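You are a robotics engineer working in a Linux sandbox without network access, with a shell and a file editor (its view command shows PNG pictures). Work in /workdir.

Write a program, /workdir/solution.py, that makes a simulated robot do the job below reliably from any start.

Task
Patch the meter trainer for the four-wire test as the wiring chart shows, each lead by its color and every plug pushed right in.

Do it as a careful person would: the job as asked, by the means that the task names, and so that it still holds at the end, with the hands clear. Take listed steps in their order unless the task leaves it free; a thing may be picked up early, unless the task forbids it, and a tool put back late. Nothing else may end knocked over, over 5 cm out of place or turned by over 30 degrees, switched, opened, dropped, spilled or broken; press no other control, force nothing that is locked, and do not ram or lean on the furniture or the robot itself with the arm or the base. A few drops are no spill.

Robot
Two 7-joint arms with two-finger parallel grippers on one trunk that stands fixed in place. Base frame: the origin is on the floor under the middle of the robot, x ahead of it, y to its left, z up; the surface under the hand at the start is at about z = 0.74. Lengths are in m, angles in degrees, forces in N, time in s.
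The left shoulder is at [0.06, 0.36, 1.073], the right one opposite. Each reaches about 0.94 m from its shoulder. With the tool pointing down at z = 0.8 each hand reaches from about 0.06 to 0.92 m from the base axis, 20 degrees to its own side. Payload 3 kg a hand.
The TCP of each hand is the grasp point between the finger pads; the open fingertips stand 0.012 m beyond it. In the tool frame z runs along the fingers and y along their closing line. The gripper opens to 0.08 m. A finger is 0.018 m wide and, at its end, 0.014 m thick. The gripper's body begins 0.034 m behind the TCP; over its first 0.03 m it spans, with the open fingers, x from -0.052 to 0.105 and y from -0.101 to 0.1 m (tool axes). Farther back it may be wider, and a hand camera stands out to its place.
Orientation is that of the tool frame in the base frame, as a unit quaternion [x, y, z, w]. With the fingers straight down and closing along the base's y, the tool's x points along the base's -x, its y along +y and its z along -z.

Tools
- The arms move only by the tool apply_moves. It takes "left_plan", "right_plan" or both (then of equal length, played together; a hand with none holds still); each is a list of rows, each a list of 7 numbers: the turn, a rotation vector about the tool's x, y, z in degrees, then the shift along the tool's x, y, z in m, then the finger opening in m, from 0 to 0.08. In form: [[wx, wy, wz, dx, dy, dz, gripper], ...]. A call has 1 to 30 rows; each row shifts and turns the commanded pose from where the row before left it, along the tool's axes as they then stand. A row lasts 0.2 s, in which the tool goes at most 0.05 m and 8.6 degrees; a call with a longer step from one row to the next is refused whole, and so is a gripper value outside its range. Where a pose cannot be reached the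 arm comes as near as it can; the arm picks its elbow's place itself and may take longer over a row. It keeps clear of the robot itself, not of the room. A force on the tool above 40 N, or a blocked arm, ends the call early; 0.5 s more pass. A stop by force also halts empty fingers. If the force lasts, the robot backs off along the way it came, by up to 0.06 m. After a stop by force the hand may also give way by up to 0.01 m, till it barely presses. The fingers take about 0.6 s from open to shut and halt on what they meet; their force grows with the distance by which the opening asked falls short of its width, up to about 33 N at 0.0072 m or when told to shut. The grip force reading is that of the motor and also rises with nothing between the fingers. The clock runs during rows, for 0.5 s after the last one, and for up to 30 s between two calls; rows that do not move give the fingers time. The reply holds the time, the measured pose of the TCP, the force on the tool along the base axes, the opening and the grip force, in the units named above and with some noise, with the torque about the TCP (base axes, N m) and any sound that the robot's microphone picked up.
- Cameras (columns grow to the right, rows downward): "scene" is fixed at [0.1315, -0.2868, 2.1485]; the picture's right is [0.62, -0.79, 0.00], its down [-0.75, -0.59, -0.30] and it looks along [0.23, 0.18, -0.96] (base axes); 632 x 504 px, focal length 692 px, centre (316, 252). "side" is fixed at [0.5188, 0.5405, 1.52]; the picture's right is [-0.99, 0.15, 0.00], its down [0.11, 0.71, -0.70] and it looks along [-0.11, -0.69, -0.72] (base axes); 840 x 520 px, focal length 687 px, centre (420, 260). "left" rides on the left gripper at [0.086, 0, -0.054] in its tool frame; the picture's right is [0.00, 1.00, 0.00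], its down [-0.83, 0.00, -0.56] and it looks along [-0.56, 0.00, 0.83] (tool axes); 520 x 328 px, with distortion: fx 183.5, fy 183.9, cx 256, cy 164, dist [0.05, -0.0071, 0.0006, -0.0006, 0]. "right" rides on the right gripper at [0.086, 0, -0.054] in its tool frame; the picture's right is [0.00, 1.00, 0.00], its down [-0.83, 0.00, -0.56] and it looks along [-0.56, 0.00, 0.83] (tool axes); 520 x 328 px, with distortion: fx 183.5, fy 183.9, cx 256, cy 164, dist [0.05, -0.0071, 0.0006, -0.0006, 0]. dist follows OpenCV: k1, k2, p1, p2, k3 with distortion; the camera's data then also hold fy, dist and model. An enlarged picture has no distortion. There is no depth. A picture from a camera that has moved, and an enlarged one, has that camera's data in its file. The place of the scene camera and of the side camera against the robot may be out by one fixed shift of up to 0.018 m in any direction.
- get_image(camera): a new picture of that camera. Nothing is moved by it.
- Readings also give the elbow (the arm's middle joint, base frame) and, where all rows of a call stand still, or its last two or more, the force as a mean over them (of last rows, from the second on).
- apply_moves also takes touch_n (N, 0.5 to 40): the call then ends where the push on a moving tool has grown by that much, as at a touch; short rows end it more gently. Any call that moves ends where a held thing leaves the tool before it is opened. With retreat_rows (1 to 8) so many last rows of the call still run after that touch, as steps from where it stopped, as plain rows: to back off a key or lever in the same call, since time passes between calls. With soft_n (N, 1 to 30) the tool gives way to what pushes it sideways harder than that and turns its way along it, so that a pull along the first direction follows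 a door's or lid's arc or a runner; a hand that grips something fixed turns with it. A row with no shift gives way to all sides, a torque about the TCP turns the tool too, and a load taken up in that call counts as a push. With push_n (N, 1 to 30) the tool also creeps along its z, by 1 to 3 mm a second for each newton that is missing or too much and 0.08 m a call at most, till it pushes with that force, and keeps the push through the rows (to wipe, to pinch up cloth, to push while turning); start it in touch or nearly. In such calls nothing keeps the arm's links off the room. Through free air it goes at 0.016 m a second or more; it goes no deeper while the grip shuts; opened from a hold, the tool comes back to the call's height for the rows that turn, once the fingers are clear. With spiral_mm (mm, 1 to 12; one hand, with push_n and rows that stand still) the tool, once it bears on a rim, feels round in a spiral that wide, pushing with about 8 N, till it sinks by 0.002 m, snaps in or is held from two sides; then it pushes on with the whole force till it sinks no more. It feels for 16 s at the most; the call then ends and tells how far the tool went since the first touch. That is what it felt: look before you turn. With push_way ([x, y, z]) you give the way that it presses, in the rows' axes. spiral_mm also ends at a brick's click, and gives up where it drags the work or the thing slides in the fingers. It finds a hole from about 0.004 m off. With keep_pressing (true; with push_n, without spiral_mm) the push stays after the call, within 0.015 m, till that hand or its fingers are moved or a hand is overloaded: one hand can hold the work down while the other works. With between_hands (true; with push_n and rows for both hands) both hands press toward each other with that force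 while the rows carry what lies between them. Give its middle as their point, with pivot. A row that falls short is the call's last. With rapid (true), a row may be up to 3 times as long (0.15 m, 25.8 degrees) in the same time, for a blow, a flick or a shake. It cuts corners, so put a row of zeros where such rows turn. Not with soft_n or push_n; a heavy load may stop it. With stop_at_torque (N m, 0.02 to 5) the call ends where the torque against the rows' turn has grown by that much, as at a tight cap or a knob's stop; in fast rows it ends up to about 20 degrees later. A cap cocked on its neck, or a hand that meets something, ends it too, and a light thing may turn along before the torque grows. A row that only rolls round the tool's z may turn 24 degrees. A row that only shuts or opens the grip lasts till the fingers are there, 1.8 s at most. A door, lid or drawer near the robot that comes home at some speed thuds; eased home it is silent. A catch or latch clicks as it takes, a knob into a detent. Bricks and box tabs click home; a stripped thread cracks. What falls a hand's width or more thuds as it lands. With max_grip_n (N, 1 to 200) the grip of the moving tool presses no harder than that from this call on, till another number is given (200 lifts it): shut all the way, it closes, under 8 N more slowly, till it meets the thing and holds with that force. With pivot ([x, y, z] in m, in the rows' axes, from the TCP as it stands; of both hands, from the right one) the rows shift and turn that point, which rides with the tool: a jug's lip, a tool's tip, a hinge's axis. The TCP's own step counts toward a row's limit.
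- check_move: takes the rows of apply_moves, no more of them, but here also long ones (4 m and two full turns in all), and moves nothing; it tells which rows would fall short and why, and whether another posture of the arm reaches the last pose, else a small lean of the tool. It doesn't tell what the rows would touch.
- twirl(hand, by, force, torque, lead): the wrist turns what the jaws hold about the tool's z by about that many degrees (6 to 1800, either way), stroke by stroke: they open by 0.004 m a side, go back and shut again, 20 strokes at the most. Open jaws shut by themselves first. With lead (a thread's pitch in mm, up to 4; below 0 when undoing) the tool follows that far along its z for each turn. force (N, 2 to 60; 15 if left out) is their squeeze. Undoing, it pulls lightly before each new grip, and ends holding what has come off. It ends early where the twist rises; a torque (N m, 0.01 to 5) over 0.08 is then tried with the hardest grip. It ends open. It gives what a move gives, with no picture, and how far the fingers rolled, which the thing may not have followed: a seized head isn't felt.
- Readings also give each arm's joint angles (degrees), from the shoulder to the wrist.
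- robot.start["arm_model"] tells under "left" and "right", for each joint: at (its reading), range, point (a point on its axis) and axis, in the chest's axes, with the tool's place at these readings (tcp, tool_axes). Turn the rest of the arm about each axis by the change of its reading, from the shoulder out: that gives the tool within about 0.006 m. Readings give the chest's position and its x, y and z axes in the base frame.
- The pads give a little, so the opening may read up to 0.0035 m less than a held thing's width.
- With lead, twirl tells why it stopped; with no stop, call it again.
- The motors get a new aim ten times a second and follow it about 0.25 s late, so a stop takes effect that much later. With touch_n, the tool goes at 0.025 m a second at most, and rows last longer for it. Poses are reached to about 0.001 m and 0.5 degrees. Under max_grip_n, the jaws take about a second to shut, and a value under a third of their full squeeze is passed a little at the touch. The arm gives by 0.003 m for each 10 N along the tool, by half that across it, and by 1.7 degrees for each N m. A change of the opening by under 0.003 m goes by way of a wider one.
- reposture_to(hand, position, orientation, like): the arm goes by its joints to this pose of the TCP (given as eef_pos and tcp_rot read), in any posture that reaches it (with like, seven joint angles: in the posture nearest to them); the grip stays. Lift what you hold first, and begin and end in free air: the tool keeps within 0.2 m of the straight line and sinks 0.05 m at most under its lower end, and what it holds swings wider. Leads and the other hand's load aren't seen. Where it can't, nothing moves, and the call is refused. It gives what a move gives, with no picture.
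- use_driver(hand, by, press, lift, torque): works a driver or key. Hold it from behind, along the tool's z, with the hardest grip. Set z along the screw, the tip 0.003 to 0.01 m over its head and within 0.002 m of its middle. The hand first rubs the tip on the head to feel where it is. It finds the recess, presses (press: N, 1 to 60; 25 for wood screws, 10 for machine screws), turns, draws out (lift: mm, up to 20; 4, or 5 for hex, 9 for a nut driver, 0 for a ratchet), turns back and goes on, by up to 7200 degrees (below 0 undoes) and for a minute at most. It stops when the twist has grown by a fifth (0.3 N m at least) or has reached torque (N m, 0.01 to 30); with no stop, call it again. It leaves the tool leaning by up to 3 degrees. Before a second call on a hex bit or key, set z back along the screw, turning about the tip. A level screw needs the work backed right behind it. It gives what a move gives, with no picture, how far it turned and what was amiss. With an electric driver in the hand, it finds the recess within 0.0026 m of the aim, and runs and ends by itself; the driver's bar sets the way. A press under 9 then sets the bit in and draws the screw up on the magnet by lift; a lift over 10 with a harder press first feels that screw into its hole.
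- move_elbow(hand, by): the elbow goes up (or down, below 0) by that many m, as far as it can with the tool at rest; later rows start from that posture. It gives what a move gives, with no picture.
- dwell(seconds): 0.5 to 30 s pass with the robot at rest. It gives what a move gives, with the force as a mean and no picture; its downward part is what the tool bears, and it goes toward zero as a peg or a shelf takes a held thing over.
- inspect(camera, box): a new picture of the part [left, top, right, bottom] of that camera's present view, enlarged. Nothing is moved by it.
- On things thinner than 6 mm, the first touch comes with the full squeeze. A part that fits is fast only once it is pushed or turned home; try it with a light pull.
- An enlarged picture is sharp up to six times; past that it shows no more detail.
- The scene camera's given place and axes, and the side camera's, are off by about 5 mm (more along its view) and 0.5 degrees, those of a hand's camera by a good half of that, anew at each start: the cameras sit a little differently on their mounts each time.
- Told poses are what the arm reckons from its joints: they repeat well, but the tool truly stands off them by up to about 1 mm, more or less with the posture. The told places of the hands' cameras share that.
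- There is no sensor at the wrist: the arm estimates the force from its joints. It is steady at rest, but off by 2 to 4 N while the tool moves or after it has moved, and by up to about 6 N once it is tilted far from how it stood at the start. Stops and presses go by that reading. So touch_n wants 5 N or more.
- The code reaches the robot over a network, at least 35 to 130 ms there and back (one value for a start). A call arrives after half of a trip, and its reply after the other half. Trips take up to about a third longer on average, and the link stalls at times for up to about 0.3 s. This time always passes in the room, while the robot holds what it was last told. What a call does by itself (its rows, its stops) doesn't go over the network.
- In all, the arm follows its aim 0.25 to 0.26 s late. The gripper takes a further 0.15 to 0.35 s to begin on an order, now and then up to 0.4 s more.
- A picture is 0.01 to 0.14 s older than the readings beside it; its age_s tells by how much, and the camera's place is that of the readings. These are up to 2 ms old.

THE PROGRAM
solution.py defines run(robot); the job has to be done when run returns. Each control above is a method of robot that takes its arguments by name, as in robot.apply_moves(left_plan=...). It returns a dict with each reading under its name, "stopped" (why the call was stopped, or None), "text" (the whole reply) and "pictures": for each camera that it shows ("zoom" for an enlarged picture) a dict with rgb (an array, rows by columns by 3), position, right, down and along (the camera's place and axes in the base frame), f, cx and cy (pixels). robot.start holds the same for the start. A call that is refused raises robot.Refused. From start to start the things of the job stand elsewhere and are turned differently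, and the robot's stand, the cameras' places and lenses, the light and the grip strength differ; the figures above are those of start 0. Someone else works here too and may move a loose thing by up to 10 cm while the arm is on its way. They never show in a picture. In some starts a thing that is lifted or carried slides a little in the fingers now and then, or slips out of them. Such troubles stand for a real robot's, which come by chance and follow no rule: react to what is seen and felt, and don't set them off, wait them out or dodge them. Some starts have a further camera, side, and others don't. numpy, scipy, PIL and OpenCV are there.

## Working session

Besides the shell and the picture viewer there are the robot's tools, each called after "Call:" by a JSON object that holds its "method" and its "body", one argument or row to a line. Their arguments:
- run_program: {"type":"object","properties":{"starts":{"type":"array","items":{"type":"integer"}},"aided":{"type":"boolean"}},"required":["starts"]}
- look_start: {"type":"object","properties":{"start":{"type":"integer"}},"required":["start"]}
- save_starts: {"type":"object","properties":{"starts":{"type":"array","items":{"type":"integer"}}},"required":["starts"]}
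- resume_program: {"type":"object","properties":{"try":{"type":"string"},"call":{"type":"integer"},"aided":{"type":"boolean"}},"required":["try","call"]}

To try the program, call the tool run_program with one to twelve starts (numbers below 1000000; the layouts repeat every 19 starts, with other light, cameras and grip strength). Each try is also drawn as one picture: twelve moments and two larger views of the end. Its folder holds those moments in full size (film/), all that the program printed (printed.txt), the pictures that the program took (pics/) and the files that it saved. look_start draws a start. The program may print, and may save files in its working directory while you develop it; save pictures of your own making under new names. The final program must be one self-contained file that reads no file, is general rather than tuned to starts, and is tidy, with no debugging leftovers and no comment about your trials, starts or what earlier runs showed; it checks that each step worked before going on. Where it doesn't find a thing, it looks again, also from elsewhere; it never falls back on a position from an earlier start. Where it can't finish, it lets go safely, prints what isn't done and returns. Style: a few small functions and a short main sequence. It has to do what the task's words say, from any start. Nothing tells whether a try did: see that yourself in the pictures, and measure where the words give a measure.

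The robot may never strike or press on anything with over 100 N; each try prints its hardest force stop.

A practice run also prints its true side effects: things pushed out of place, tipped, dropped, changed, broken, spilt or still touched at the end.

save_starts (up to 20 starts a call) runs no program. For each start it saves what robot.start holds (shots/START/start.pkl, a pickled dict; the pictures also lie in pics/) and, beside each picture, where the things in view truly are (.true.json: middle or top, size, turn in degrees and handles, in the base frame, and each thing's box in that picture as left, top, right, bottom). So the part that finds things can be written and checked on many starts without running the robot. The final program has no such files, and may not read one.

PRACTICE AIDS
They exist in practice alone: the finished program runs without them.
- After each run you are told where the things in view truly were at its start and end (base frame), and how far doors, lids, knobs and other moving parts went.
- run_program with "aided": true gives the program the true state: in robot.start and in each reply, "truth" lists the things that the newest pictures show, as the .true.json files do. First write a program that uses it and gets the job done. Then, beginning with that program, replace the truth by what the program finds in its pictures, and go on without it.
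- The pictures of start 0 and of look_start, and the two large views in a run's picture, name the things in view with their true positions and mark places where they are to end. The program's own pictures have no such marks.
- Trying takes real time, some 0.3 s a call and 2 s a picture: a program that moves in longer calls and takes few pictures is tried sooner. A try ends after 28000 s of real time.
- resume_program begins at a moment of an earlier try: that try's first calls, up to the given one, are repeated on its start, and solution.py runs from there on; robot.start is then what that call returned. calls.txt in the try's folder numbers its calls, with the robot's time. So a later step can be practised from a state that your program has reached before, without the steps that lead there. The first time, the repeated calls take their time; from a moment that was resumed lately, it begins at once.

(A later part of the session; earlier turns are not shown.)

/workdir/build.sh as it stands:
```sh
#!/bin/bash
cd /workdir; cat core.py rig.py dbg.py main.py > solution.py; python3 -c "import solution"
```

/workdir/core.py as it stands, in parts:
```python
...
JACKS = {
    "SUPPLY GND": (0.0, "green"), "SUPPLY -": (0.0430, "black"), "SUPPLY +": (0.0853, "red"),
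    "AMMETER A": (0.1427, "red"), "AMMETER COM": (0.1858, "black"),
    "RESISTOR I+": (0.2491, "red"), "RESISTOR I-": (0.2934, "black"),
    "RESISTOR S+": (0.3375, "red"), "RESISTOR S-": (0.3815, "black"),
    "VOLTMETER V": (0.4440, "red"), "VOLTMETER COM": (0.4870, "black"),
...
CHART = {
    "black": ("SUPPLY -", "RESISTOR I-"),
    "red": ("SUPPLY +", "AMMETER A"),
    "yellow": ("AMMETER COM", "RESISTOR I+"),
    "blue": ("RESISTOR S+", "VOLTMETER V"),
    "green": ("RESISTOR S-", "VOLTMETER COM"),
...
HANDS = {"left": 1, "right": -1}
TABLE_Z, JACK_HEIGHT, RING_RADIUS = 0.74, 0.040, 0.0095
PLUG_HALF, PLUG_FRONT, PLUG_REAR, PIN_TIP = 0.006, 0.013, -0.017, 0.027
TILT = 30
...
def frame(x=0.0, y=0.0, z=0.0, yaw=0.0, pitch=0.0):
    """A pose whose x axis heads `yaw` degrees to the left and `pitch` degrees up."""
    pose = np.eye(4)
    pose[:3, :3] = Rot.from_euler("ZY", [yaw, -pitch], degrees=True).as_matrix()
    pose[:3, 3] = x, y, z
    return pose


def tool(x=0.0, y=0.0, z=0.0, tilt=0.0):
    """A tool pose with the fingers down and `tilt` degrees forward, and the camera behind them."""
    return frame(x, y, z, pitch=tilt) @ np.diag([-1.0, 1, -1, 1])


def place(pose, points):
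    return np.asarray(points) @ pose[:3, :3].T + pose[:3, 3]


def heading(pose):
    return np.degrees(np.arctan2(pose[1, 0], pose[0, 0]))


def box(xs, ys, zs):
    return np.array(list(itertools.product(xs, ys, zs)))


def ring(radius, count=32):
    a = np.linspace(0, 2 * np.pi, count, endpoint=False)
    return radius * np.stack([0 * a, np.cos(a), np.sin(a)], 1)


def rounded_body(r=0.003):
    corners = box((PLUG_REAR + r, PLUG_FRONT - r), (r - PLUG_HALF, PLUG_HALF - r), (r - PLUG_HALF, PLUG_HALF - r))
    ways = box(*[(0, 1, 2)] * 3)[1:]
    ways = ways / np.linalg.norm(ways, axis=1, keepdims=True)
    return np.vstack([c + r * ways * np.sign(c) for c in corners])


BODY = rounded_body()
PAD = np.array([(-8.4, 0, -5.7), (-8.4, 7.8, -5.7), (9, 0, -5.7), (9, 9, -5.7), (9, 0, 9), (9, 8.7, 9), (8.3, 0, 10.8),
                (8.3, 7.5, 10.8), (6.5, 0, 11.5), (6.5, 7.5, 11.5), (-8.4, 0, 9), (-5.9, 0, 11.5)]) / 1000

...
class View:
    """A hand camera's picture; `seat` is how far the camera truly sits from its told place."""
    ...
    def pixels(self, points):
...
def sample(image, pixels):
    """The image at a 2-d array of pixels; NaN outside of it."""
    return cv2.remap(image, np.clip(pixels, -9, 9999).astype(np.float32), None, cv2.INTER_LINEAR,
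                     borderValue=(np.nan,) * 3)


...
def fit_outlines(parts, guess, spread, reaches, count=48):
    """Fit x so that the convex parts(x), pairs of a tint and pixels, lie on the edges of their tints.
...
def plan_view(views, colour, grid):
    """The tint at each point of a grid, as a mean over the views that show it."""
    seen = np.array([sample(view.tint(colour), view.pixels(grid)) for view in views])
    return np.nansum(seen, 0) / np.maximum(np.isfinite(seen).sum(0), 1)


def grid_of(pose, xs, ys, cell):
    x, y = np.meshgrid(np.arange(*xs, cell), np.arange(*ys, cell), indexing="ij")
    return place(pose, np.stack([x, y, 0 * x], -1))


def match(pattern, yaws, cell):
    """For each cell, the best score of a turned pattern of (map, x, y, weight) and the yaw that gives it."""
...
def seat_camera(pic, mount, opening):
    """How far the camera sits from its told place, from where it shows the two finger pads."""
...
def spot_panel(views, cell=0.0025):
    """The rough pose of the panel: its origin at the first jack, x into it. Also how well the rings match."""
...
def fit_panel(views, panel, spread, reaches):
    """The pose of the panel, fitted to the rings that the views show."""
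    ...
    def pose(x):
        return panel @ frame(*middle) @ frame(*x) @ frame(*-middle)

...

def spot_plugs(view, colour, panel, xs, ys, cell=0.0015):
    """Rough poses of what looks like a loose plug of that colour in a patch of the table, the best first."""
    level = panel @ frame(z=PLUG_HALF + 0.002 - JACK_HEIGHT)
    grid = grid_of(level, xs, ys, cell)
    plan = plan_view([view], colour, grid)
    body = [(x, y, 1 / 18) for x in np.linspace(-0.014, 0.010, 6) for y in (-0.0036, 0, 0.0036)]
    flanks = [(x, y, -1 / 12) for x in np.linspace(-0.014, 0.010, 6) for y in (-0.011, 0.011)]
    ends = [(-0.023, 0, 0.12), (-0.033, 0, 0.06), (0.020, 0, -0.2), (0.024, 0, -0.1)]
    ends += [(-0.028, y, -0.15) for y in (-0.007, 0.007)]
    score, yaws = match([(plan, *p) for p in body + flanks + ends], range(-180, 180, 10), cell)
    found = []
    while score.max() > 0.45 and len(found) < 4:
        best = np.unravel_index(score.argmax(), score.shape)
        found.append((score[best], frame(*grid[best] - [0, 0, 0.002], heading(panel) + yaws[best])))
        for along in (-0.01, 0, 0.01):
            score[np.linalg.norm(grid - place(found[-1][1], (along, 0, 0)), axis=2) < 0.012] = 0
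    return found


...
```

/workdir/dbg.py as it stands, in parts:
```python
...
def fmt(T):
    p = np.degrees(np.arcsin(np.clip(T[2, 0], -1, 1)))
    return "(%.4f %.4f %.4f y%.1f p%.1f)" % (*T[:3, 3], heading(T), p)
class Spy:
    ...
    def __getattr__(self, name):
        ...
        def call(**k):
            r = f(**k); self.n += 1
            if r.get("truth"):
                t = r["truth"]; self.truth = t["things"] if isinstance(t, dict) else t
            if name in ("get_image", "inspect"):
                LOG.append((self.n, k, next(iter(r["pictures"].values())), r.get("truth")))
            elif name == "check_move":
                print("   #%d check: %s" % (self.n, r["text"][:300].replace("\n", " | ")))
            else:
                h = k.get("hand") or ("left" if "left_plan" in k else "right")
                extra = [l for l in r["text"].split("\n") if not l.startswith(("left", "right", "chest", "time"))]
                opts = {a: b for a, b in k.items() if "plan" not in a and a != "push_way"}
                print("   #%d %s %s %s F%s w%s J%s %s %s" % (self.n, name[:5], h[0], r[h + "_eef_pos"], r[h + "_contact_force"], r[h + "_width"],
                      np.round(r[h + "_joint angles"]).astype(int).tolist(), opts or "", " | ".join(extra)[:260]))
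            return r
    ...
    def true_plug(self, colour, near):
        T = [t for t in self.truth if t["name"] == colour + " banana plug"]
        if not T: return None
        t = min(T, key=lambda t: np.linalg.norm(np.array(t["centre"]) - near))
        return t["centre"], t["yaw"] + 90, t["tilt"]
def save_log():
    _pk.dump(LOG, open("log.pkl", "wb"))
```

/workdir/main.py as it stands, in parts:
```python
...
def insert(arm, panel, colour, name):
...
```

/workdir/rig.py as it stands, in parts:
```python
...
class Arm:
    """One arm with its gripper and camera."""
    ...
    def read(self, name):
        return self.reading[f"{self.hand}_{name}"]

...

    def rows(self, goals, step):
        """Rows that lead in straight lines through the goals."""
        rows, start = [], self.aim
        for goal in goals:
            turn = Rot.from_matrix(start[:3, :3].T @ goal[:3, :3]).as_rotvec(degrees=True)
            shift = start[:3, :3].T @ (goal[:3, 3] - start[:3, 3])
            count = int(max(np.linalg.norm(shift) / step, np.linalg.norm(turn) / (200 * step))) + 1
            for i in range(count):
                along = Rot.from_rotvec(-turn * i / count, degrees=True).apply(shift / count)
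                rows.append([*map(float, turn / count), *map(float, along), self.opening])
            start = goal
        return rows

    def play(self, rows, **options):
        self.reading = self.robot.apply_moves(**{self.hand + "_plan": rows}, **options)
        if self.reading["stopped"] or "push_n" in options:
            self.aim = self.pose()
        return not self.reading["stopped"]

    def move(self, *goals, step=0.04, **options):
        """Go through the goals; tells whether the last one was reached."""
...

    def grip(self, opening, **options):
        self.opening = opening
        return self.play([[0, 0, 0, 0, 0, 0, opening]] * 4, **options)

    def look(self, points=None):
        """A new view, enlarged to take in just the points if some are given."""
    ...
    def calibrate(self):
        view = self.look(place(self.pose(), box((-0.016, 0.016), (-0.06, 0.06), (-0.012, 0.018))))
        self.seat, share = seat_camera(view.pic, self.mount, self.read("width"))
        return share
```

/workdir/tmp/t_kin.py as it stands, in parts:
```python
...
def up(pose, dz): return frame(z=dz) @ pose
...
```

View /workdir/tmp/m.png

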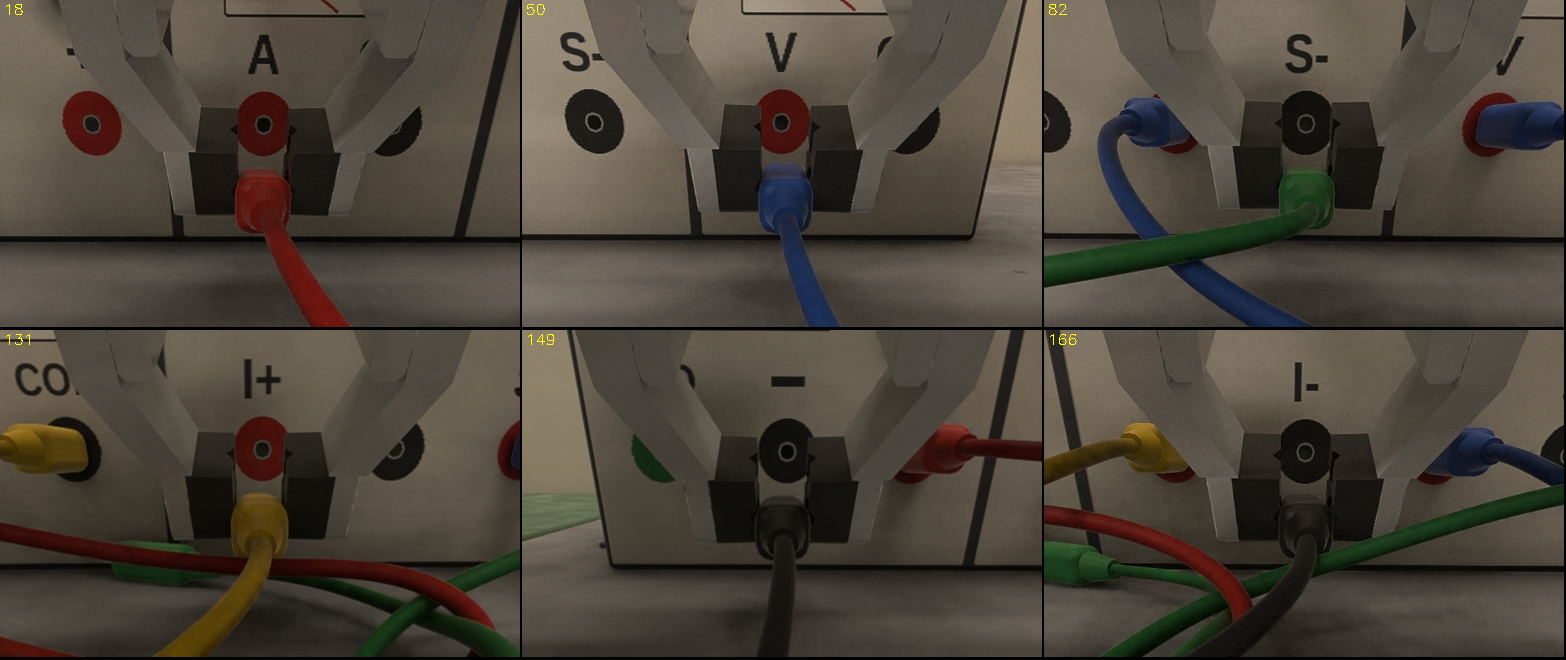

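View /workdir/tmp/m2.png

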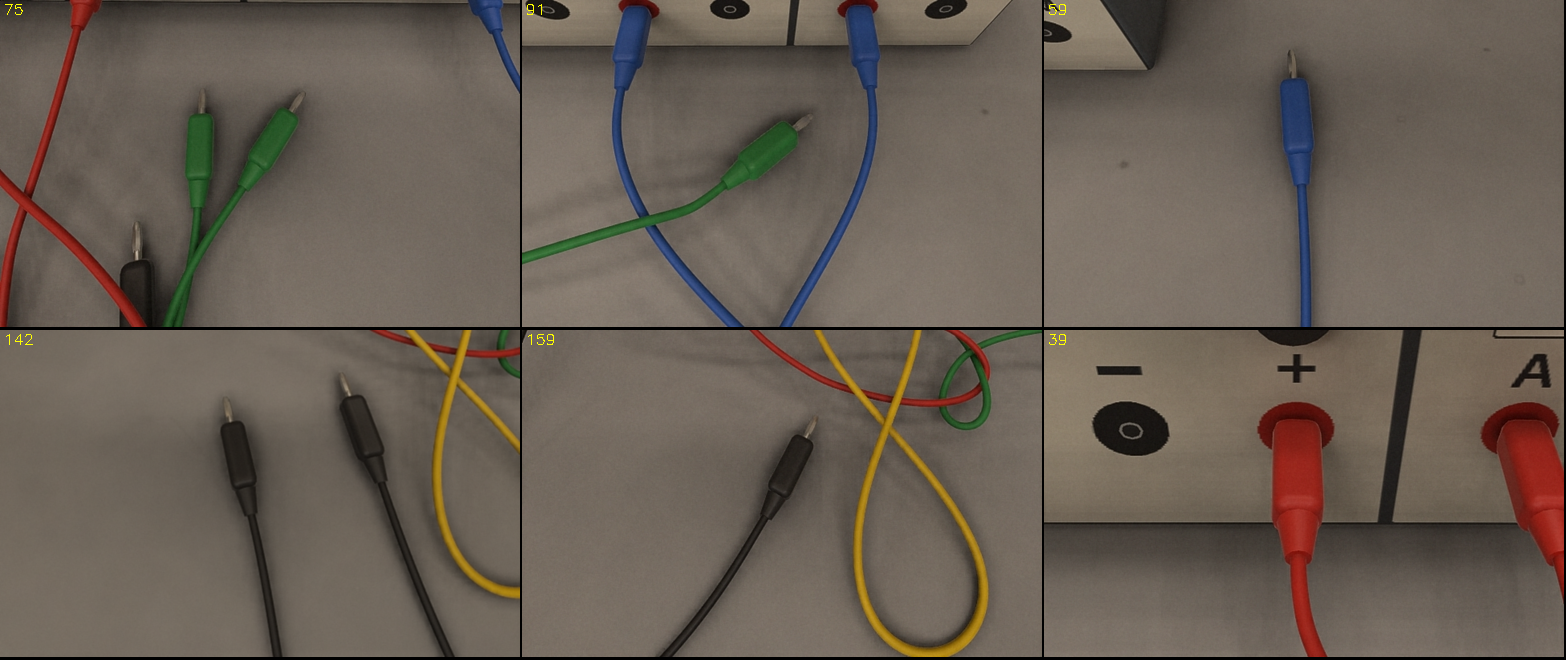

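```bash
cd /workdir; python3 - <<'EOF'
import re
s=open('core.py').read()
s=s.replace('''BODY = rounded_body()
''','''BODY = rounded_body()
SLEEVE = np.vstack([ring(0.0046, 12) + [PLUG_REAR, 0, 0], ring(0.0028, 12) + [-0.027, 0, 0]])
''')
a=s.index('def spot_plugs')
s=s[:a]+'''def spot_jack(view, jack, cell=0.0002):
    """The pose of an empty jack, from its bright metal rim near where it is expected; None if that isn't seen."""
    grid = grid_of(jack @ frame(pitch=90), (-0.009, 0.009), (-0.009, 0.009), cell)
    patch = np.nan_to_num(sample(view.rgb.min(2), view.pixels(grid)))
    radius = cell * np.hypot(*np.mgrid[-18:19, -18:19])
    rim = np.exp(-((radius - RIM_RADIUS) / 0.0004) ** 2).astype(np.float32)
    score = cv2.matchTemplate(patch, rim, cv2.TM_CCOEFF_NORMED)
    best = np.unravel_index(score.argmax(), score.shape)
    return frame(*grid[best[0] + 18, best[1] + 18], heading(jack)), score[best]


def spot_plugs(view, colour, patch, size, cell=0.0015):
    """Rough poses of what looks like a loose plug of that colour on the table around `patch`, the best first."""
    grid = grid_of(patch @ frame(z=0.002), *size, cell)
    plan = plan_view([view], colour, grid)
    body = [(x, y, 1 / 18) for x in np.linspace(-0.014, 0.010, 6) for y in (-0.0036, 0, 0.0036)]
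    flanks = [(x, y, -1 / 12) for x in np.linspace(-0.014, 0.010, 6) for y in (-0.011, 0.011)]
    ends = [(-0.023, 0, 0.12), (-0.033, 0, 0.06), (0.020, 0, -0.2), (0.024, 0, -0.1)]
    ends += [(-0.028, y, -0.15) for y in (-0.007, 0.007)]
    score, yaws = match([(plan, *p) for p in body + flanks + ends], range(-180, 180, 10), cell)
    found = []
    while score.max() > 0.55 and len(found) < 4:
        best = np.unravel_index(score.argmax(), score.shape)
        found.append((score[best], frame(*grid[best] - [0, 0, 0.002], heading(patch) + yaws[best])))
        for along in np.arange(-0.03, 0.021, 0.005):
            score[np.linalg.norm(grid - place(found[-1][1], (along, 0, 0)), axis=2) < 0.009] = 0
    return found


def fit_plug(view, colour, plug, spread, reaches, shapes=(BODY, SLEEVE)):
    """The pose of a plug, fitted to its outline; spread is for x, y, z, yaw and pitch."""
    tint = view.tint(colour)

    def parts(x):
        return [(tint, view.pixels(place(plug @ frame(*x), shape))) for shape in shapes]

    x, share = fit_outlines(parts, np.zeros(5), spread, reaches)
    return plug @ frame(*x), share
'''
s=s.replace("TABLE_Z, JACK_HEIGHT, RING_RADIUS = 0.74, 0.040, 0.0095","TABLE_Z, JACK_HEIGHT, RING_RADIUS, RIM_RADIUS = 0.74, 0.040, 0.0095, 0.0025")
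open('core.py','w').write(s)
EOF
cat > tmp/o1.py <<'EOF'
import sys,pickle,time; sys.path.insert(0,'/workdir')
from core import *
from dbg import fmt
import core
L=pickle.load(open('/workdir/runs/010_start0/log.pkl','rb')); D={n:(k,p,t) for n,k,p,t in L}
S=pickle.load(open('/workdir/shots/0/start.pkl','rb'))
seat={}
for n,h in((2,'left'),(5,'right')):
    T=frame(*S[h+'_eef_pos']); T[:3,:3]=Rot.from_quat(S[h+'_tcp_rot']).as_matrix()
    mount=np.linalg.inv(View(S['pictures'][h]).told)@T
    seat[h]=seat_camera(D[n][1],mount,0.08)[0]
def V(n): return View(D[n][1],seat[D[n][0]['camera']])
def tp(n,c,near):
    t=D[n][2]; t=t['things'] if isinstance(t,dict) else t
    t=min([x for x in t if x['name']==c+' banana plug'],key=lambda x:np.linalg.norm(x['centre']-near)); return t
panel=frame(0.5664,0.1238,0.7791,-0.1)
for n,name in [(18,'AMMETER A'),(34,'SUPPLY +'),(50,'VOLTMETER V'),(66,'RESISTOR S+'),(82,'RESISTOR S-'),(98,'VOLTMETER COM'),(115,'AMMETER COM'),(131,'RESISTOR I+'),(149,'SUPPLY -'),(166,'RESISTOR I-')]:
    j,sc=spot_jack(V(n),panel@frame(0,-JACKS[name][0])); print(n,name,fmt(j),round(float(sc),2),'y0 %.4f'%(j[1,3]+JACKS[name][0]))
ims=[]
for n,c,near in [(11,'red',(.43,-.22)),(27,'red',(.45,-.27)),(43,'blue',(.52,-.405)),(59,'blue',(.54,-.458)),(75,'green',(.486,-.112)),(91,'green',(.51,-.28)),(108,'yellow',(.447,.072)),(124,'yellow',(.44,.129)),(142,'black',(.41,0)),(159,'black',(.428,-.058))]:
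    v=V(n); t0=time.time()
    f=spot_plugs(v,c,frame(*near,0.746),((-0.06,0.06),(-0.06,0.06)),0.001); t1=time.time()
    p=min(f,key=lambda x:np.linalg.norm(x[1][:2,3]-near))
    q,sh=fit_plug(v,c,p[1],[.005,.005,.001,10,2],(8,5,3,3)); t=tp(n,c,q[:3,3])
    print(n,c,[round(float(s),2) for s,_ in f],fmt(p[1]),fmt(q),round(sh,2),t['centre'],t['yaw']+90,t['tilt'],'%.2f %.2f'%(t1-t0,time.time()-t1))
    im=cv2.resize(D[n][1]['rgb'][...,::-1],None,fx=3,fy=3,interpolation=cv2.INTER_CUBIC)
    for sh in (BODY,SLEEVE): cv2.polylines(im,[cv2.convexHull(((v.pixels(place(q,sh))+0.5)*3).astype(np.int32))],True,(255,255,255),1)
    c0=((v.pixels(q[:3,3])+0.5)*3).astype(int); im=cv2.copyMakeBorder(im,250,250,250,250,0)[c0[1]+250-250:c0[1]+250+200,c0[0]+250-150:c0[0]+250+150]; ims.append(im[::-1,::-1])
cv2.imwrite('/workdir/tmp/m.png',np.vstack([np.hstack(ims[:5]),np.hstack(ims[5:])]))
EOF
sed -i '1i import numpy as np\nfrom core import heading' /dev/null; python3 - <<'EOF'
s=open('/workdir/tmp/o1.py').read().replace("from dbg import fmt\n","exec(open('/workdir/dbg.py').read())\n")
open('/workdir/tmp/o1.py','w').write(s)
EOF
python3 tmp/o1.py
```

```text
18 AMMETER A (0.5661 -0.0215 0.7793 y-0.1 p-0.0) 0.9 y0 0.1212
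34 SUPPLY + (0.5662 0.0357 0.7797 y-0.1 p-0.0) 0.88 y0 0.1210
50 VOLTMETER V (0.5656 -0.3208 0.7795 y-0.1 p-0.0) 0.89 y0 0.1232
66 RESISTOR S+ (0.5658 -0.2149 0.7793 y-0.1 p-0.0) 0.89 y0 0.1226
82 RESISTOR S- (0.5657 -0.2587 0.7793 y-0.1 p-0.0) 0.89 y0 0.1228
98 VOLTMETER COM (0.5655 -0.3654 0.7835 y-0.1 p-0.0) 0.38 y0 0.1216
115 AMMETER COM (0.5661 -0.0640 0.7805 y-0.1 p-0.0) 0.9 y0 0.1218
131 RESISTOR I+ (0.5660 -0.1273 0.7805 y-0.1 p-0.0) 0.91 y0 0.1218
149 SUPPLY - (0.5663 0.0778 0.7803 y-0.1 p-0.0) 0.89 y0 0.1208
166 RESISTOR I- (0.5659 -0.1706 0.7795 y-0.1 p-0.0) 0.9 y0 0.1228
11 red [1.18, 1.15, 0.67, 0.62] (0.4330 -0.2230 0.7460 y0.0 p0.0) (0.4327 -0.2223 0.7455 y4.2 p-0.5) 0.78 [0.432, -0.222, 0.746] 4.0 90 0.04 0.06
27 red [1.18] (0.4510 -0.2720 0.7460 y-40.0 p-0.0) (0.4533 -0.2720 0.7456 y-38.9 p-0.1) 0.78 [0.453, -0.272, 0.746] -39.0 90 0.03 0.06
43 blue [1.18, 1.12, 0.68, 0.55] (0.5150 -0.4060 0.7460 y30.0 p0.0) (0.5191 -0.4051 0.7460 y26.8 p-0.2) 0.78 [0.519, -0.405, 0.746] 27.0 90 0.04 0.06
59 blue [1.15, 0.56] (0.5420 -0.4580 0.7460 y0.0 p0.0) (0.5443 -0.4567 0.7457 y3.7 p0.1) 0.43 [0.546, -0.457, 0.746] 5.0 90 0.03 0.07
75 green [1.18, 1.17, 0.68] (0.4860 -0.1110 0.7460 y-30.0 p-0.0) (0.4860 -0.1124 0.7458 y-32.8 p-0.1) 0.77 [0.486, -0.113, 0.747] 238.0 87 0.04 0.05
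91 green [1.18, 0.6] (0.5080 -0.2770 0.7460 y-50.0 p-0.0) (0.5085 -0.2794 0.7463 y-54.4 p-0.2) 0.64 [0.508, -0.279, 0.75] 133.0 78 0.03 0.05
108 yellow [1.18, 1.04, 0.66, 0.62] (0.4430 0.0710 0.7460 y10.0 p0.0) (0.4480 0.0717 0.7461 y11.4 p-0.4) 0.78 [0.447, 0.072, 0.746] 11.0 90 0.04 0.06
124 yellow [1.18] (0.4420 0.1290 0.7460 y40.0 p0.0) (0.4409 0.1290 0.7460 y43.1 p-0.3) 0.76 [0.439, 0.13, 0.746] 44.0 90 0.03 0.05
142 black [1.06, 1.01, 0.58, 0.57] (0.4110 -0.0030 0.7460 y10.0 p0.0) (0.4118 -0.0014 0.7458 y12.1 p-0.2) 0.77 [0.411, -0.001, 0.746] 12.0 90 0.04 0.06
159 black [1.07, 0.6] (0.4280 -0.0570 0.7460 y-30.0 p-0.0) (0.4289 -0.0583 0.7457 y-27.6 p-0.2) 0.77 [0.429, -0.059, 0.746] -27.0 90 0.04 0.06sed: couldn't edit /dev/null: not a regular file
```

View /workdir/tmp/m.png

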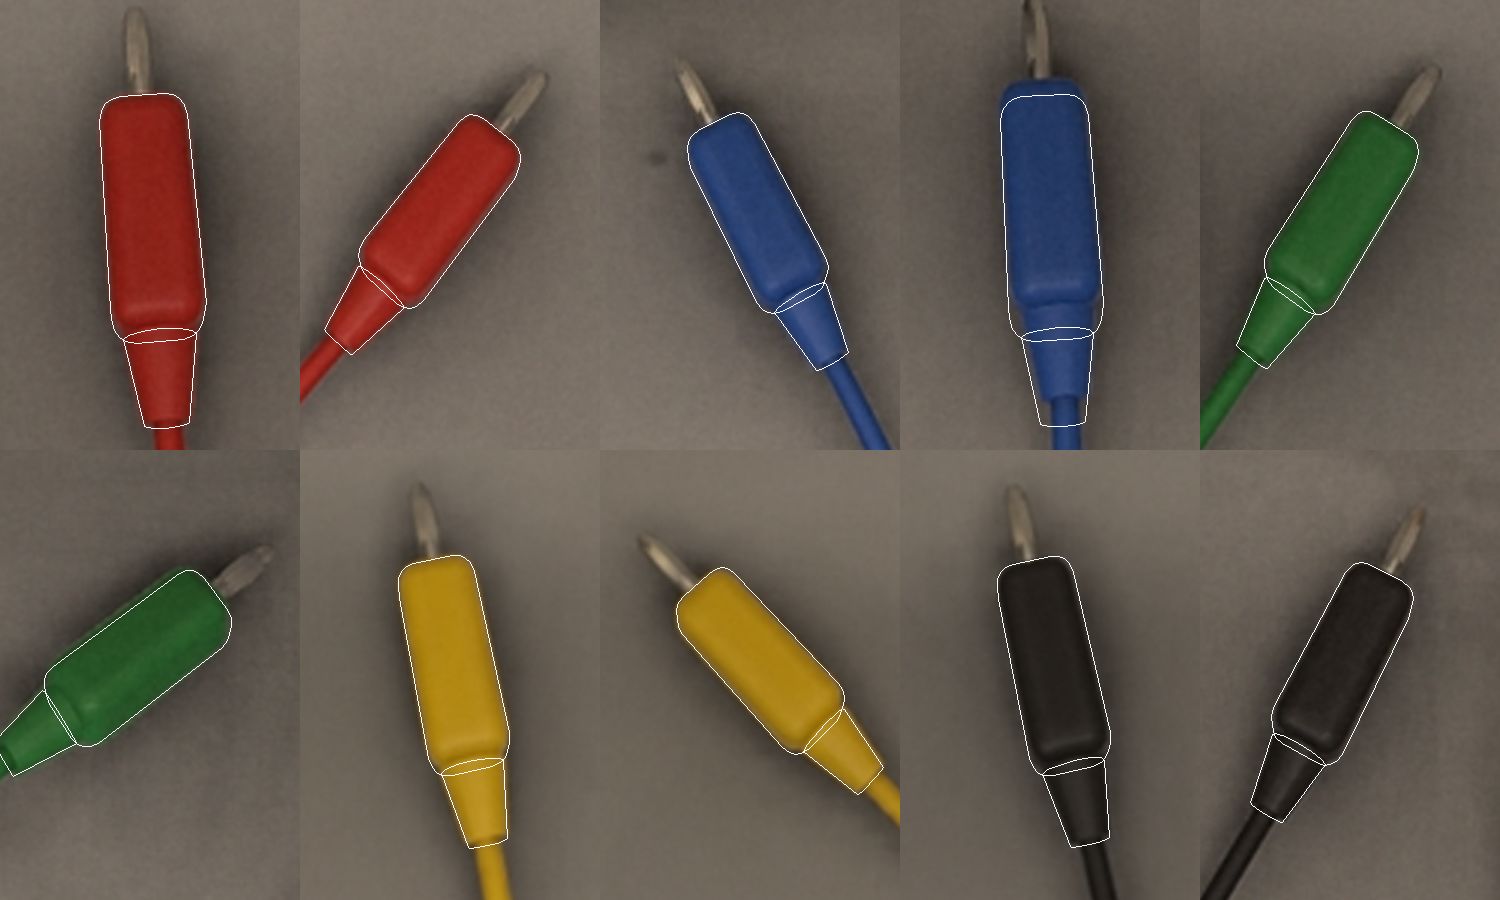

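```bash
cd /workdir; python3 - <<'EOF'
s=open('core.py').read()
s=s.replace("for x in np.linspace(-0.014, 0.010, 6) for y in (-0.0036, 0, 0.0036)]","for x in np.linspace(-0.015, 0.012, 6) for y in (-0.0036, 0, 0.0036)]")
s=s.replace("(0.020, 0, -0.2), (0.024, 0, -0.1)]","(0.018, 0, -0.2), (0.024, 0, -0.1)]")
s=s.replace("ends += [(-0.028, y, -0.15) for y in (-0.007, 0.007)]","ends += [(x, y, -0.075) for x in (-0.023, -0.03) for y in (-0.007, 0.007)]")
open('core.py','w').write(s)
s=open('rig.py').read()
s=s.replace('''    def rows(self, goals, step):''','''    def rows(self, goals, step):''')
s=s.replace('''    def grip(self, opening, **options):
        self.opening = opening
        return self.play([[0, 0, 0, 0, 0, 0, opening]] * 4, **options)
''','''    def reaches(self, *goals):
        return "fall short" not in self.robot.check_move(**{self.hand + "_plan": self.rows(goals, 10)})["text"]

    def straighten(self):
        """Bring the elbow back on top, high over the table."""
        goal = tool(0.45, 0.3 * self.side, 1.0)
        self.move(up(self.aim, max(0, 0.95 - self.aim[2, 3])), goal)
        try:
            self.reading = self.robot.reposture_to(hand=self.hand, position=goal[:3, 3].tolist(), orientation=[0, 1, 0, 0],
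                                                   like=self.robot.start[self.hand + "_joint angles"])
        except self.robot.Refused:
            return
        self.aim = self.pose()

    def grip(self, opening, **options):
        self.opening = opening
        return self.play([[0, 0, 0, 0, 0, 0, opening]] * 2, **options)
''')
open('rig.py','w').write(s)
s=open('core.py').read()
s=s.replace('''def place(pose, points):''','''def up(pose, height):
    return frame(z=height) @ pose


def place(pose, points):''')
open('core.py','w').write(s)
s=open('dbg.py').read()
s=s.replace('''print("   #%d check: %s"''','''"fall short" in r["text"] and print("   #%d check: %s"''')
s=s.replace('''print("   #%d %s %s %s F%s w%s J%s %s %s" % (self.n, name[:5], h[0],''','''print("   #%d t%.0f %s %s %s F%s w%s J%s %s %s" % (self.n, r["time"], name[:5], h[0],''')
s=s.replace('''return t["centre"], t["yaw"] + 90, t["tilt"]''','''return t["centre"], (t["yaw"] + 270) % 360 - 180, t["tilt"]''')
open('dbg.py','w').write(s)
EOF
python3 tmp/o1.py | tail -10
cat > main.py <<'EOF'


# ---------------------------------------------------------------- the job

GRIP = tool(-0.007, 0, 0.0133, TILT)
ORDER = ["red", "blue", "green", "black", "yellow"]
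inv = np.linalg.inv


def jack_of(panel, name):
    return panel @ frame(y=-JACKS[name][0])


def table_of(panel):
    return panel @ frame(z=PLUG_HALF - JACK_HEIGHT)


def park(arm):
    if arm.aim[1, 3] * arm.side < 0.5:
        arm.move(up(arm.aim, max(0, 0.92 - arm.aim[2, 3])), tool(0.45, 0.55 * arm.side, 1.0), step=0.049)


def arms_for(arms, *poses):
    """The arms, the one that suits these poses best first."""
    def stretch(arm):
        far = max(np.hypot(pose[0, 3] - 0.06, pose[1, 3] - 0.36 * arm.side) for pose in poses)
        return max(far, 0.7) + 0.05 * (arm.aim[1, 3] * arm.side > 0.5) + 0.1 * far
    return sorted(arms, key=stretch)


def call_up(arms, arm):
    for other in arms:
        if other is not arm:
            park(other)
    return arm


def survey(arms, panel, colour, y):
    """Look down on the table at y along the panel; the arm that looked, and the loose plugs it saw."""
    spot = table_of(panel) @ frame(-0.125, y)
    arm = call_up(arms, arms_for(arms, spot)[0])
    arm.opening = 0.026
    arm.move(spot @ tool(0, 0, 0.17, -10), step=0.049)
    found = spot_plugs(arm.look(), colour, spot, ((-0.2, 0.115), (-0.3, 0.3)))
    print("survey", colour, round(y, 3), [(round(float(s), 2), fmt(p)) for s, p in found])  # DBG
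    return arm, [plug for score, plug in found if score > 0.8]


def measure(arm, colour, rough):
    view = arm.look(place(rough, box((-0.05, 0.04), (-0.045, 0.045), (0,))))
    fits = [fit_plug(view, colour, plug @ frame(shift), [.005, .005, .001, 10, 4], (8, 5, 3, 3))
            for _, plug in spot_plugs(view, colour, rough, ((-0.05, 0.05),) * 2, 0.001) for shift in (0, 0.003)
            if np.linalg.norm(plug[:3, 3] - rough[:3, 3]) < 0.02]
    plug, share = max(fits, key=lambda fit: fit[1], default=(None, 0))
    plug is None or print("plug", colour, fmt(plug), round(share, 2), arm.robot.true_plug(colour, plug[:3, 3]))  # DBG
    return plug if share > 0.35 else None


def carry_path(panel, plug, jack, height):
    start = inv(panel) @ plug
    x = min(start[0, 3], -0.11)
    z = height - JACK_HEIGHT
    return [up(plug, 0.04), panel @ frame(x, start[1, 3], z), jack @ frame(x, 0, z), jack @ frame(-0.06, 0, 0.02),
            jack @ frame(-PIN_TIP - 0.02, 0, -0.016)]


def pick(arm, grasp):
    if not arm.move(up(grasp, 0.09), up(grasp, 0.012)):
        return False
    arm.move(grasp, step=0.004, touch_n=6)
    if arm.pose()[2, 3] < grasp[2, 3] + 0.002:
        arm.grip(0.0)
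        if 0.009 < arm.read("width") < 0.0128:
            return True
    arm.grip(0.026)
    return False


def insert(arm, colour, jack):
    view = arm.look(place(jack, box((0,), (-0.04, 0.04), (-0.05, 0.02))))
    tcp = view.told @ arm.mount
    held, share = fit_plug(view, colour, tcp @ inv(GRIP), [.001, .0005, .001, 1, 2], (10, 5, 3), [BODY])
    seen, score = spot_jack(view, jack)
    print("held", fmt(inv(tcp @ inv(GRIP)) @ held), round(share, 2), "prior", fmt(tcp @ inv(GRIP)), arm.robot.true_plug(colour, held[:3, 3]), "jack", fmt(seen), round(float(score), 2))  # DBG
    if score > 0.6:
        jack = seen
    if share < 0.4:
        held = tcp @ inv(GRIP)
    hold = inv(held) @ tcp
    arm.move(jack @ frame(-PIN_TIP - 0.005) @ hold, step=0.02)
    arm.move(jack @ frame(-PLUG_FRONT + 0.008) @ hold, step=0.004, touch_n=22)
    print("depth", round(1000 * ((inv(jack) @ arm.pose() @ inv(hold))[0, 3] + PIN_TIP), 1))  # DBG
    if "snap" not in arm.reading["text"]:
        arm.play([[0] * 7] * 2, push_n=25, spiral_mm=6, push_way=hold[0, :3].tolist())
        print("depth", round(1000 * ((inv(jack) @ arm.pose() @ inv(hold))[0, 3] + PIN_TIP), 1))  # DBG
    arm.grip(0.022)
    arm.move(arm.aim @ frame(z=-0.04), jack @ tool(-0.06, 0, 0.10, 10))
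    arm.look(place(jack, box((-0.05, 0), (-0.05, 0.05), (-0.01, 0.02))))
    true = arm.robot.true_plug(colour, jack[:3, 3])  # DBG
    print("true", true)  # DBG
    return np.linalg.norm(true[0] - place(jack, (-0.013, 0, 0))) < 0.01


def patch(arms, panel, colour, names, y):
    arm, plugs = survey(arms, panel, colour, y)
    if not plugs:
        return y
    plugs = plugs[:len(names)]
    plug, name = min(itertools.product(plugs, names), key=lambda c: abs((inv(jack_of(panel, c[1])) @ c[0])[1, 3]))
    jack = jack_of(panel, name)
    if abs((inv(panel) @ plug)[1, 3] - y) > 0.12:
        return (inv(panel) @ plug)[1, 3]
    plug = measure(arm, colour, plug)
    if plug is None:
        return y
    local = inv(panel) @ plug
    limit = np.degrees(np.arcsin(np.clip((-local[0, 3] - 0.005) / 0.1, 0, 0.9)))
    yaw = np.clip(heading(local), -limit, limit)
    plug = table_of(panel) @ frame(*local[:2, 3], 0, yaw)
    height = 0.14
    if len(names) == 1:
        other = jack_of(panel, next(n for n in CHART[colour] if n != name))
        far = max(np.linalg.norm((other - p)[:2, 3]) for p in (plug, jack @ frame(-0.11)))
        height = JACK_HEIGHT + np.sqrt(np.clip(0.3 ** 2 - far ** 2, 0.05 ** 2, 0.18 ** 2))
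    path = [p @ GRIP for p in carry_path(panel, plug, jack, height)]
    whole = [up(plug @ GRIP, 0.09), plug @ GRIP, *path, jack @ frame(-PLUG_FRONT) @ GRIP]
    for arm in arms_for(arms, plug, jack):
        call_up(arms, arm)
        if arm.reaches(*whole):
            break
        arm.straighten()
        if arm.reaches(*whole):
            break
    else:
        return y
    arm.opening = 0.026 + 0.04 * abs(np.sin(np.radians(yaw - heading(local))))
    if pick(arm, plug @ GRIP) and arm.move(path[0], step=0.015) and arm.move(*path[1:], step=0.035):
        if insert(arm, colour, jack):
            names.remove(name)
    else:
        arm.move(up(arm.aim, max(0, 0.87 - arm.aim[2, 3])))
    return y


def run(robot):
    robot = Spy(robot)  # DBG
    arms = [Arm(robot, hand) for hand in HANDS]
    views = []
    for arm in arms:
        arm.move(tool(0.40, 0.22 * arm.side, 0.97, 25))
        arm.calibrate()
        views.append(arm.look())
    panel, score = spot_panel(views)
    panel, share = fit_panel(views, panel, [.01, .01, .005, 2], (3, 2))
    print("panel", fmt(panel))  # DBG
    guess = {"yellow": 0.02, "black": 0.15, "green": 0.26, "red": 0.37, "blue": 0.5}
    try:
        for colour in ORDER:
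            names, y = list(CHART[colour]), -guess[colour]
            for attempt in range(5):
                if names:
                    print("-----", colour, names)  # DBG
                    y = patch(arms, panel, colour, names, y)
        for arm in arms:
            park(arm)
    finally:
        save_log()
EOF
./build.sh
```

```text
11 red [1.18, 1.13, 0.61] (0.4310 -0.2230 0.7460 y0.0 p0.0) (0.4327 -0.2223 0.7455 y4.2 p-0.5) 0.78 [0.432, -0.222, 0.746] 4.0 90 0.03 0.05
27 red [1.18, 0.57] (0.4500 -0.2700 0.7460 y-40.0 p-0.0) (0.4533 -0.2720 0.7456 y-38.9 p-0.1) 0.78 [0.453, -0.272, 0.746] -39.0 90 0.03 0.05
43 blue [1.18, 1.06, 0.6] (0.5170 -0.4050 0.7460 y30.0 p0.0) (0.5192 -0.4051 0.7460 y26.8 p-0.2) 0.78 [0.519, -0.405, 0.746] 27.0 90 0.03 0.04
59 blue [1.13, 0.61] (0.5450 -0.4570 0.7460 y0.0 p0.0) (0.5464 -0.4565 0.7460 y4.6 p-0.5) 0.79 [0.546, -0.457, 0.746] 5.0 90 0.03 0.05
75 green [1.16, 1.13, 0.64] (0.4850 -0.1110 0.7460 y-30.0 p-0.0) (0.4860 -0.1124 0.7458 y-32.8 p-0.1) 0.77 [0.486, -0.113, 0.747] 238.0 87 0.03 0.05
91 green [1.18, 0.57] (0.5080 -0.2770 0.7460 y-50.0 p-0.0) (0.5085 -0.2794 0.7463 y-54.4 p-0.2) 0.64 [0.508, -0.279, 0.75] 133.0 78 0.03 0.04
108 yellow [1.18, 1.01, 0.68, 0.66] (0.4450 0.0710 0.7460 y10.0 p0.0) (0.4480 0.0717 0.7461 y11.2 p-0.5) 0.78 [0.447, 0.072, 0.746] 11.0 90 0.03 0.04
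124 yellow [1.17, 0.56] (0.4390 0.1260 0.7460 y40.0 p0.0) (0.4409 0.1290 0.7460 y43.0 p-0.3) 0.76 [0.439, 0.13, 0.746] 44.0 90 0.03 0.05
142 black [1.02, 0.98, 0.68] (0.4100 -0.0020 0.7460 y10.0 p0.0) (0.4118 -0.0014 0.7458 y12.1 p-0.2) 0.76 [0.411, -0.001, 0.746] 12.0 90 0.04 0.05
159 black [1.05, 0.6] (0.4290 -0.0580 0.7460 y-30.0 p-0.0) (0.4289 -0.0583 0.7457 y-27.6 p-0.2) 0.77 [0.429, -0.059, 0.746] -27.0 90 0.03 0.06
```

Call:
{"method": "run_program", "body": {
  "starts": [1,9,16],
  "aided": true
}}

```text
start 1: the program crashed; ended at 7 s after 8 calls; force stops 0; side effects: none; picture: runs/012_start1/film.png
truly, at the start (base frame, m): black patch lead middle [0.442, 0.007, 0.742]; black banana plug middle [0.561, 0.054, 0.746], turned -82.0 degrees; black banana plug middle [0.569, -0.006, 0.746], turned -82.0 degrees; red patch lead middle [0.408, -0.132, 0.743]; red banana plug middle [0.527, -0.179, 0.746], turned -126.0 degrees; red banana plug middle [0.492, -0.227, 0.746], turned -126.0 degrees; yellow patch lead middle [0.441, 0.216, 0.742]; yellow banana plug middle [0.558, 0.165, 0.746], turned -127.0 degrees; yellow banana plug middle [0.522, 0.117, 0.746], turned -127.0 degrees; blue patch lead middle [0.435, -0.284, 0.742]; blue banana plug middle [0.561, -0.265, 0.746], turned -95.0 degrees; blue banana plug middle [0.555, -0.325, 0.746], turned -95.0 degrees; green patch lead middle [0.379, -0.073, 0.743]; green banana plug middle [0.505, -0.05, 0.746], turned -93.0 degrees; green banana plug middle [0.501, -0.11, 0.746], turned -94.0 degrees; wiring chart middle [0.905, -0.049, 0.921], turned -79.0 degrees
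truly, at the end (base frame, m): black patch lead middle [0.442, 0.007, 0.742]; black banana plug middle [0.561, 0.054, 0.746], turned -82.0 degrees; black banana plug middle [0.569, -0.006, 0.746], turned -82.0 degrees; red patch lead middle [0.408, -0.132, 0.743]; red banana plug middle [0.527, -0.179, 0.746], turned -126.0 degrees; red banana plug middle [0.492, -0.227, 0.746], turned -126.0 degrees; yellow patch lead middle [0.441, 0.216, 0.742]; yellow banana plug middle [0.558, 0.165, 0.746], turned -127.0 degrees; yellow banana plug middle [0.522, 0.117, 0.746], turned -127.0 degrees; blue patch lead middle [0.435, -0.284, 0.742]; blue banana plug middle [0.561, -0.265, 0.746], turned -95.0 degrees; blue banana plug middle [0.555, -0.325, 0.746], turned -95.0 degrees; green patch lead middle [0.379, -0.073, 0.743]; green banana plug middle [0.505, -0.05, 0.746], turned -93.0 degrees; green banana plug middle [0.501, -0.11, 0.746], turned -94.0 degrees; feeder deck middle [0.68, 0.645, 0.759], turned -90.0 degrees
   #1 t2 apply l [0.3995, 0.2207, 0.9697] F[1.4, -2.2, 2.0] w0.08 J[10, -31, 15, 174, -11, 13, 35]  
   #4 t4 apply r [0.4, -0.2199, 0.9707] F[3.3, -0.4, 0.3] w0.08 J[9, -31, 18, 174, -7, 14, 32]  
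panel (0.6193 0.1720 0.7793 y0.1 p0.0)
----- red ['SUPPLY +', 'AMMETER A']
   #7 t7 apply l [0.4499, 0.5501, 1.0002] F[0.8, -2.7, 1.7] w0.08 J[8, -17, -34, 145, -12, 49, -17]  
Traceback (most recent call last):
  File "solution.py", line 567, in run
    y = patch(arms, panel, colour, names, y)
  File "solution.py", line 509, in patch
    arm, plugs = survey(arms, panel, colour, y)
                 ~~~~~~^^^^^^^^^^^^^^^^^^^^^^^^
  File "solution.py", line 447, in survey
    arm.move(spot @ tool(0, 0, 0.17, -10), step=0.049)
    ~~~~~~~~^^^^^^^^^^^^^^^^^^^^^^^^^^^^^^^^^^^^^^^^^^
  File "solution.py", line 326, in move
    if not all(self.play(rows[i:i + 30], **options) for i in range(0, len(rows), 30)):
           ~~~^^^^^^^^^^^^^^^^^^^^^^^^^^^^^^^^^^^^^^^^^^^^^^^^^^^^^^^^^^^^^^^^^^^^^^^
  File "solution.py", line 326, in <genexpr>
    if not all(self.play(rows[i:i + 30], **options) for i in range(0, len(rows), 30)):
               ~~~~~~~~~^^^^^^^^^^^^^^^^^^^^^^^^^^^
  File "solution.py", line 317, in play
    self.reading = self.robot.apply_moves(**{self.hand + "_plan": rows}, **options)
                   ~~~~~~~~~~~~~~~~~~~~~~^^^^^^^^^^^^^^^^^^^^^^^^^^^^^^^^^^^^^^^^^^
  File "solution.py", line 383, in call
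    r = f(**k); self.n += 1
Refused: row 1 steps farther than a row can; nothing moved

start 9: the program crashed; ended at 0 s after 1 calls; force stops 0; side effects: none; picture: runs/012_start9/film.png
truly, at the start (base frame, m): black patch lead middle [0.529, 0.057, 0.742]; black banana plug middle [0.652, 0.087, 0.746], turned -90.0 degrees; black banana plug middle [0.653, 0.027, 0.746], turned -90.0 degrees; red patch lead middle [0.483, -0.037, 0.742]; red banana plug middle [0.607, -0.06, 0.746], turned -108.0 degrees; red banana plug middle [0.585, -0.115, 0.746], turned -114.0 degrees; yellow patch lead middle [0.54, 0.232, 0.742]; yellow banana plug middle [0.663, 0.201, 0.746], turned -118.0 degrees; yellow banana plug middle [0.635, 0.148, 0.746], turned -118.0 degrees; blue patch lead middle [0.543, -0.222, 0.742]; blue banana plug middle [0.667, -0.192, 0.746], turned -90.0 degrees; blue banana plug middle [0.667, -0.252, 0.746], turned -90.0 degrees; green patch lead middle [0.518, 0.027, 0.744]; green banana plug middle [0.642, 0.055, 0.746], turned -90.0 degrees; green banana plug middle [0.641, -0.005, 0.746], turned -91.0 degrees
truly, at the end (base frame, m): black patch lead middle [0.529, 0.057, 0.742]; black banana plug middle [0.652, 0.087, 0.746], turned -90.0 degrees; black banana plug middle [0.653, 0.027, 0.746], turned -90.0 degrees; red patch lead middle [0.483, -0.037, 0.742]; red banana plug middle [0.607, -0.06, 0.746], turned -108.0 degrees; red banana plug middle [0.585, -0.115, 0.746], turned -114.0 degrees; yellow patch lead middle [0.54, 0.232, 0.742]; yellow banana plug middle [0.663, 0.201, 0.746], turned -118.0 degrees; yellow banana plug middle [0.635, 0.148, 0.746], turned -118.0 degrees; blue patch lead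 middle [0.543, -0.222, 0.742]; blue banana plug middle [0.667, -0.192, 0.746], turned -90.0 degrees; blue banana plug middle [0.667, -0.252, 0.746], turned -90.0 degrees; green patch lead middle [0.518, 0.027, 0.744]; green banana plug middle [0.642, 0.055, 0.746], turned -90.0 degrees; green banana plug middle [0.641, -0.005, 0.746], turned -91.0 degrees
Traceback (most recent call last):
  File "solution.py", line 554, in run
    arm.move(tool(0.40, 0.22 * arm.side, 0.97, 25))
    ~~~~~~~~^^^^^^^^^^^^^^^^^^^^^^^^^^^^^^^^^^^^^^^
  File "solution.py", line 326, in move
    if not all(self.play(rows[i:i + 30], **options) for i in range(0, len(rows), 30)):
           ~~~^^^^^^^^^^^^^^^^^^^^^^^^^^^^^^^^^^^^^^^^^^^^^^^^^^^^^^^^^^^^^^^^^^^^^^^
  File "solution.py", line 326, in <genexpr>
    if not all(self.play(rows[i:i + 30], **options) for i in range(0, len(rows), 30)):
               ~~~~~~~~~^^^^^^^^^^^^^^^^^^^^^^^^^^^
  File "solution.py", line 317, in play
    self.reading = self.robot.apply_moves(**{self.hand + "_plan": rows}, **options)
                   ~~~~~~~~~~~~~~~~~~~~~~^^^^^^^^^^^^^^^^^^^^^^^^^^^^^^^^^^^^^^^^^^
  File "solution.py", line 383, in call
    r = f(**k); self.n += 1
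Refused: 0.0801 is not a number from 0 to 0.08

start 16: the program crashed; ended at 0 s after 1 calls; force stops 0; side effects: none; picture: runs/012_start16/film.png
truly, at the start (base frame, m): black patch lead middle [0.406, 0.08, 0.745]; black banana plug middle [0.533, 0.069, 0.746], turned -108.0 degrees; black banana plug middle [0.513, 0.012, 0.746], turned -109.0 degrees; red patch lead middle [0.427, -0.239, 0.742]; red banana plug middle [0.539, -0.177, 0.746], turned -75.0 degrees; red banana plug middle [0.555, -0.235, 0.746], turned -75.0 degrees; yellow patch lead middle [0.474, 0.102, 0.742]; yellow banana plug middle [0.57, 0.189, 0.746], turned -63.0 degrees; yellow banana plug middle [0.595, 0.133, 0.746], turned -60.0 degrees; blue patch lead middle [0.495, -0.376, 0.742]; blue banana plug middle [0.611, -0.323, 0.746], turned -79.0 degrees; blue banana plug middle [0.623, -0.382, 0.746], turned -79.0 degrees; green patch lead middle [0.468, 0.008, 0.743]; green banana plug middle [0.591, 0.007, 0.746], turned -101.0 degrees; green banana plug middle [0.585, -0.049, 0.746], turned -106.0 degrees
truly, at the end (base frame, m): black patch lead middle [0.406, 0.08, 0.745]; black banana plug middle [0.533, 0.069, 0.746], turned -108.0 degrees; black banana plug middle [0.513, 0.012, 0.746], turned -109.0 degrees; red patch lead middle [0.427, -0.239, 0.742]; red banana plug middle [0.539, -0.177, 0.746], turned -75.0 degrees; red banana plug middle [0.555, -0.235, 0.746], turned -75.0 degrees; yellow patch lead middle [0.474, 0.102, 0.742]; yellow banana plug middle [0.57, 0.189, 0.746], turned -63.0 degrees; yellow banana plug middle [0.595, 0.133, 0.746], turned -60.0 degrees; blue patch lead middle [0.495, -0.376, 0.742]; blue banana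 plug middle [0.611, -0.323, 0.746], turned -79.0 degrees; blue banana plug middle [0.623, -0.382, 0.746], turned -79.0 degrees; green patch lead middle [0.468, 0.008, 0.743]; green banana plug middle [0.591, 0.007, 0.746], turned -101.0 degrees; green banana plug middle [0.585, -0.049, 0.746], turned -106.0 degrees
Traceback (most recent call last):
  File "solution.py", line 554, in run
    arm.move(tool(0.40, 0.22 * arm.side, 0.97, 25))
    ~~~~~~~~^^^^^^^^^^^^^^^^^^^^^^^^^^^^^^^^^^^^^^^
  File "solution.py", line 326, in move
    if not all(self.play(rows[i:i + 30], **options) for i in range(0, len(rows), 30)):
           ~~~^^^^^^^^^^^^^^^^^^^^^^^^^^^^^^^^^^^^^^^^^^^^^^^^^^^^^^^^^^^^^^^^^^^^^^^
  File "solution.py", line 326, in <genexpr>
    if not all(self.play(rows[i:i + 30], **options) for i in range(0, len(rows), 30)):
               ~~~~~~~~~^^^^^^^^^^^^^^^^^^^^^^^^^^^
  File "solution.py", line 317, in play
    self.reading = self.robot.apply_moves(**{self.hand + "_plan": rows}, **options)
                   ~~~~~~~~~~~~~~~~~~~~~~^^^^^^^^^^^^^^^^^^^^^^^^^^^^^^^^^^^^^^^^^^
  File "solution.py", line 383, in call
    r = f(**k); self.n += 1
Refused: 0.0802 is not a number from 0 to 0.08
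```

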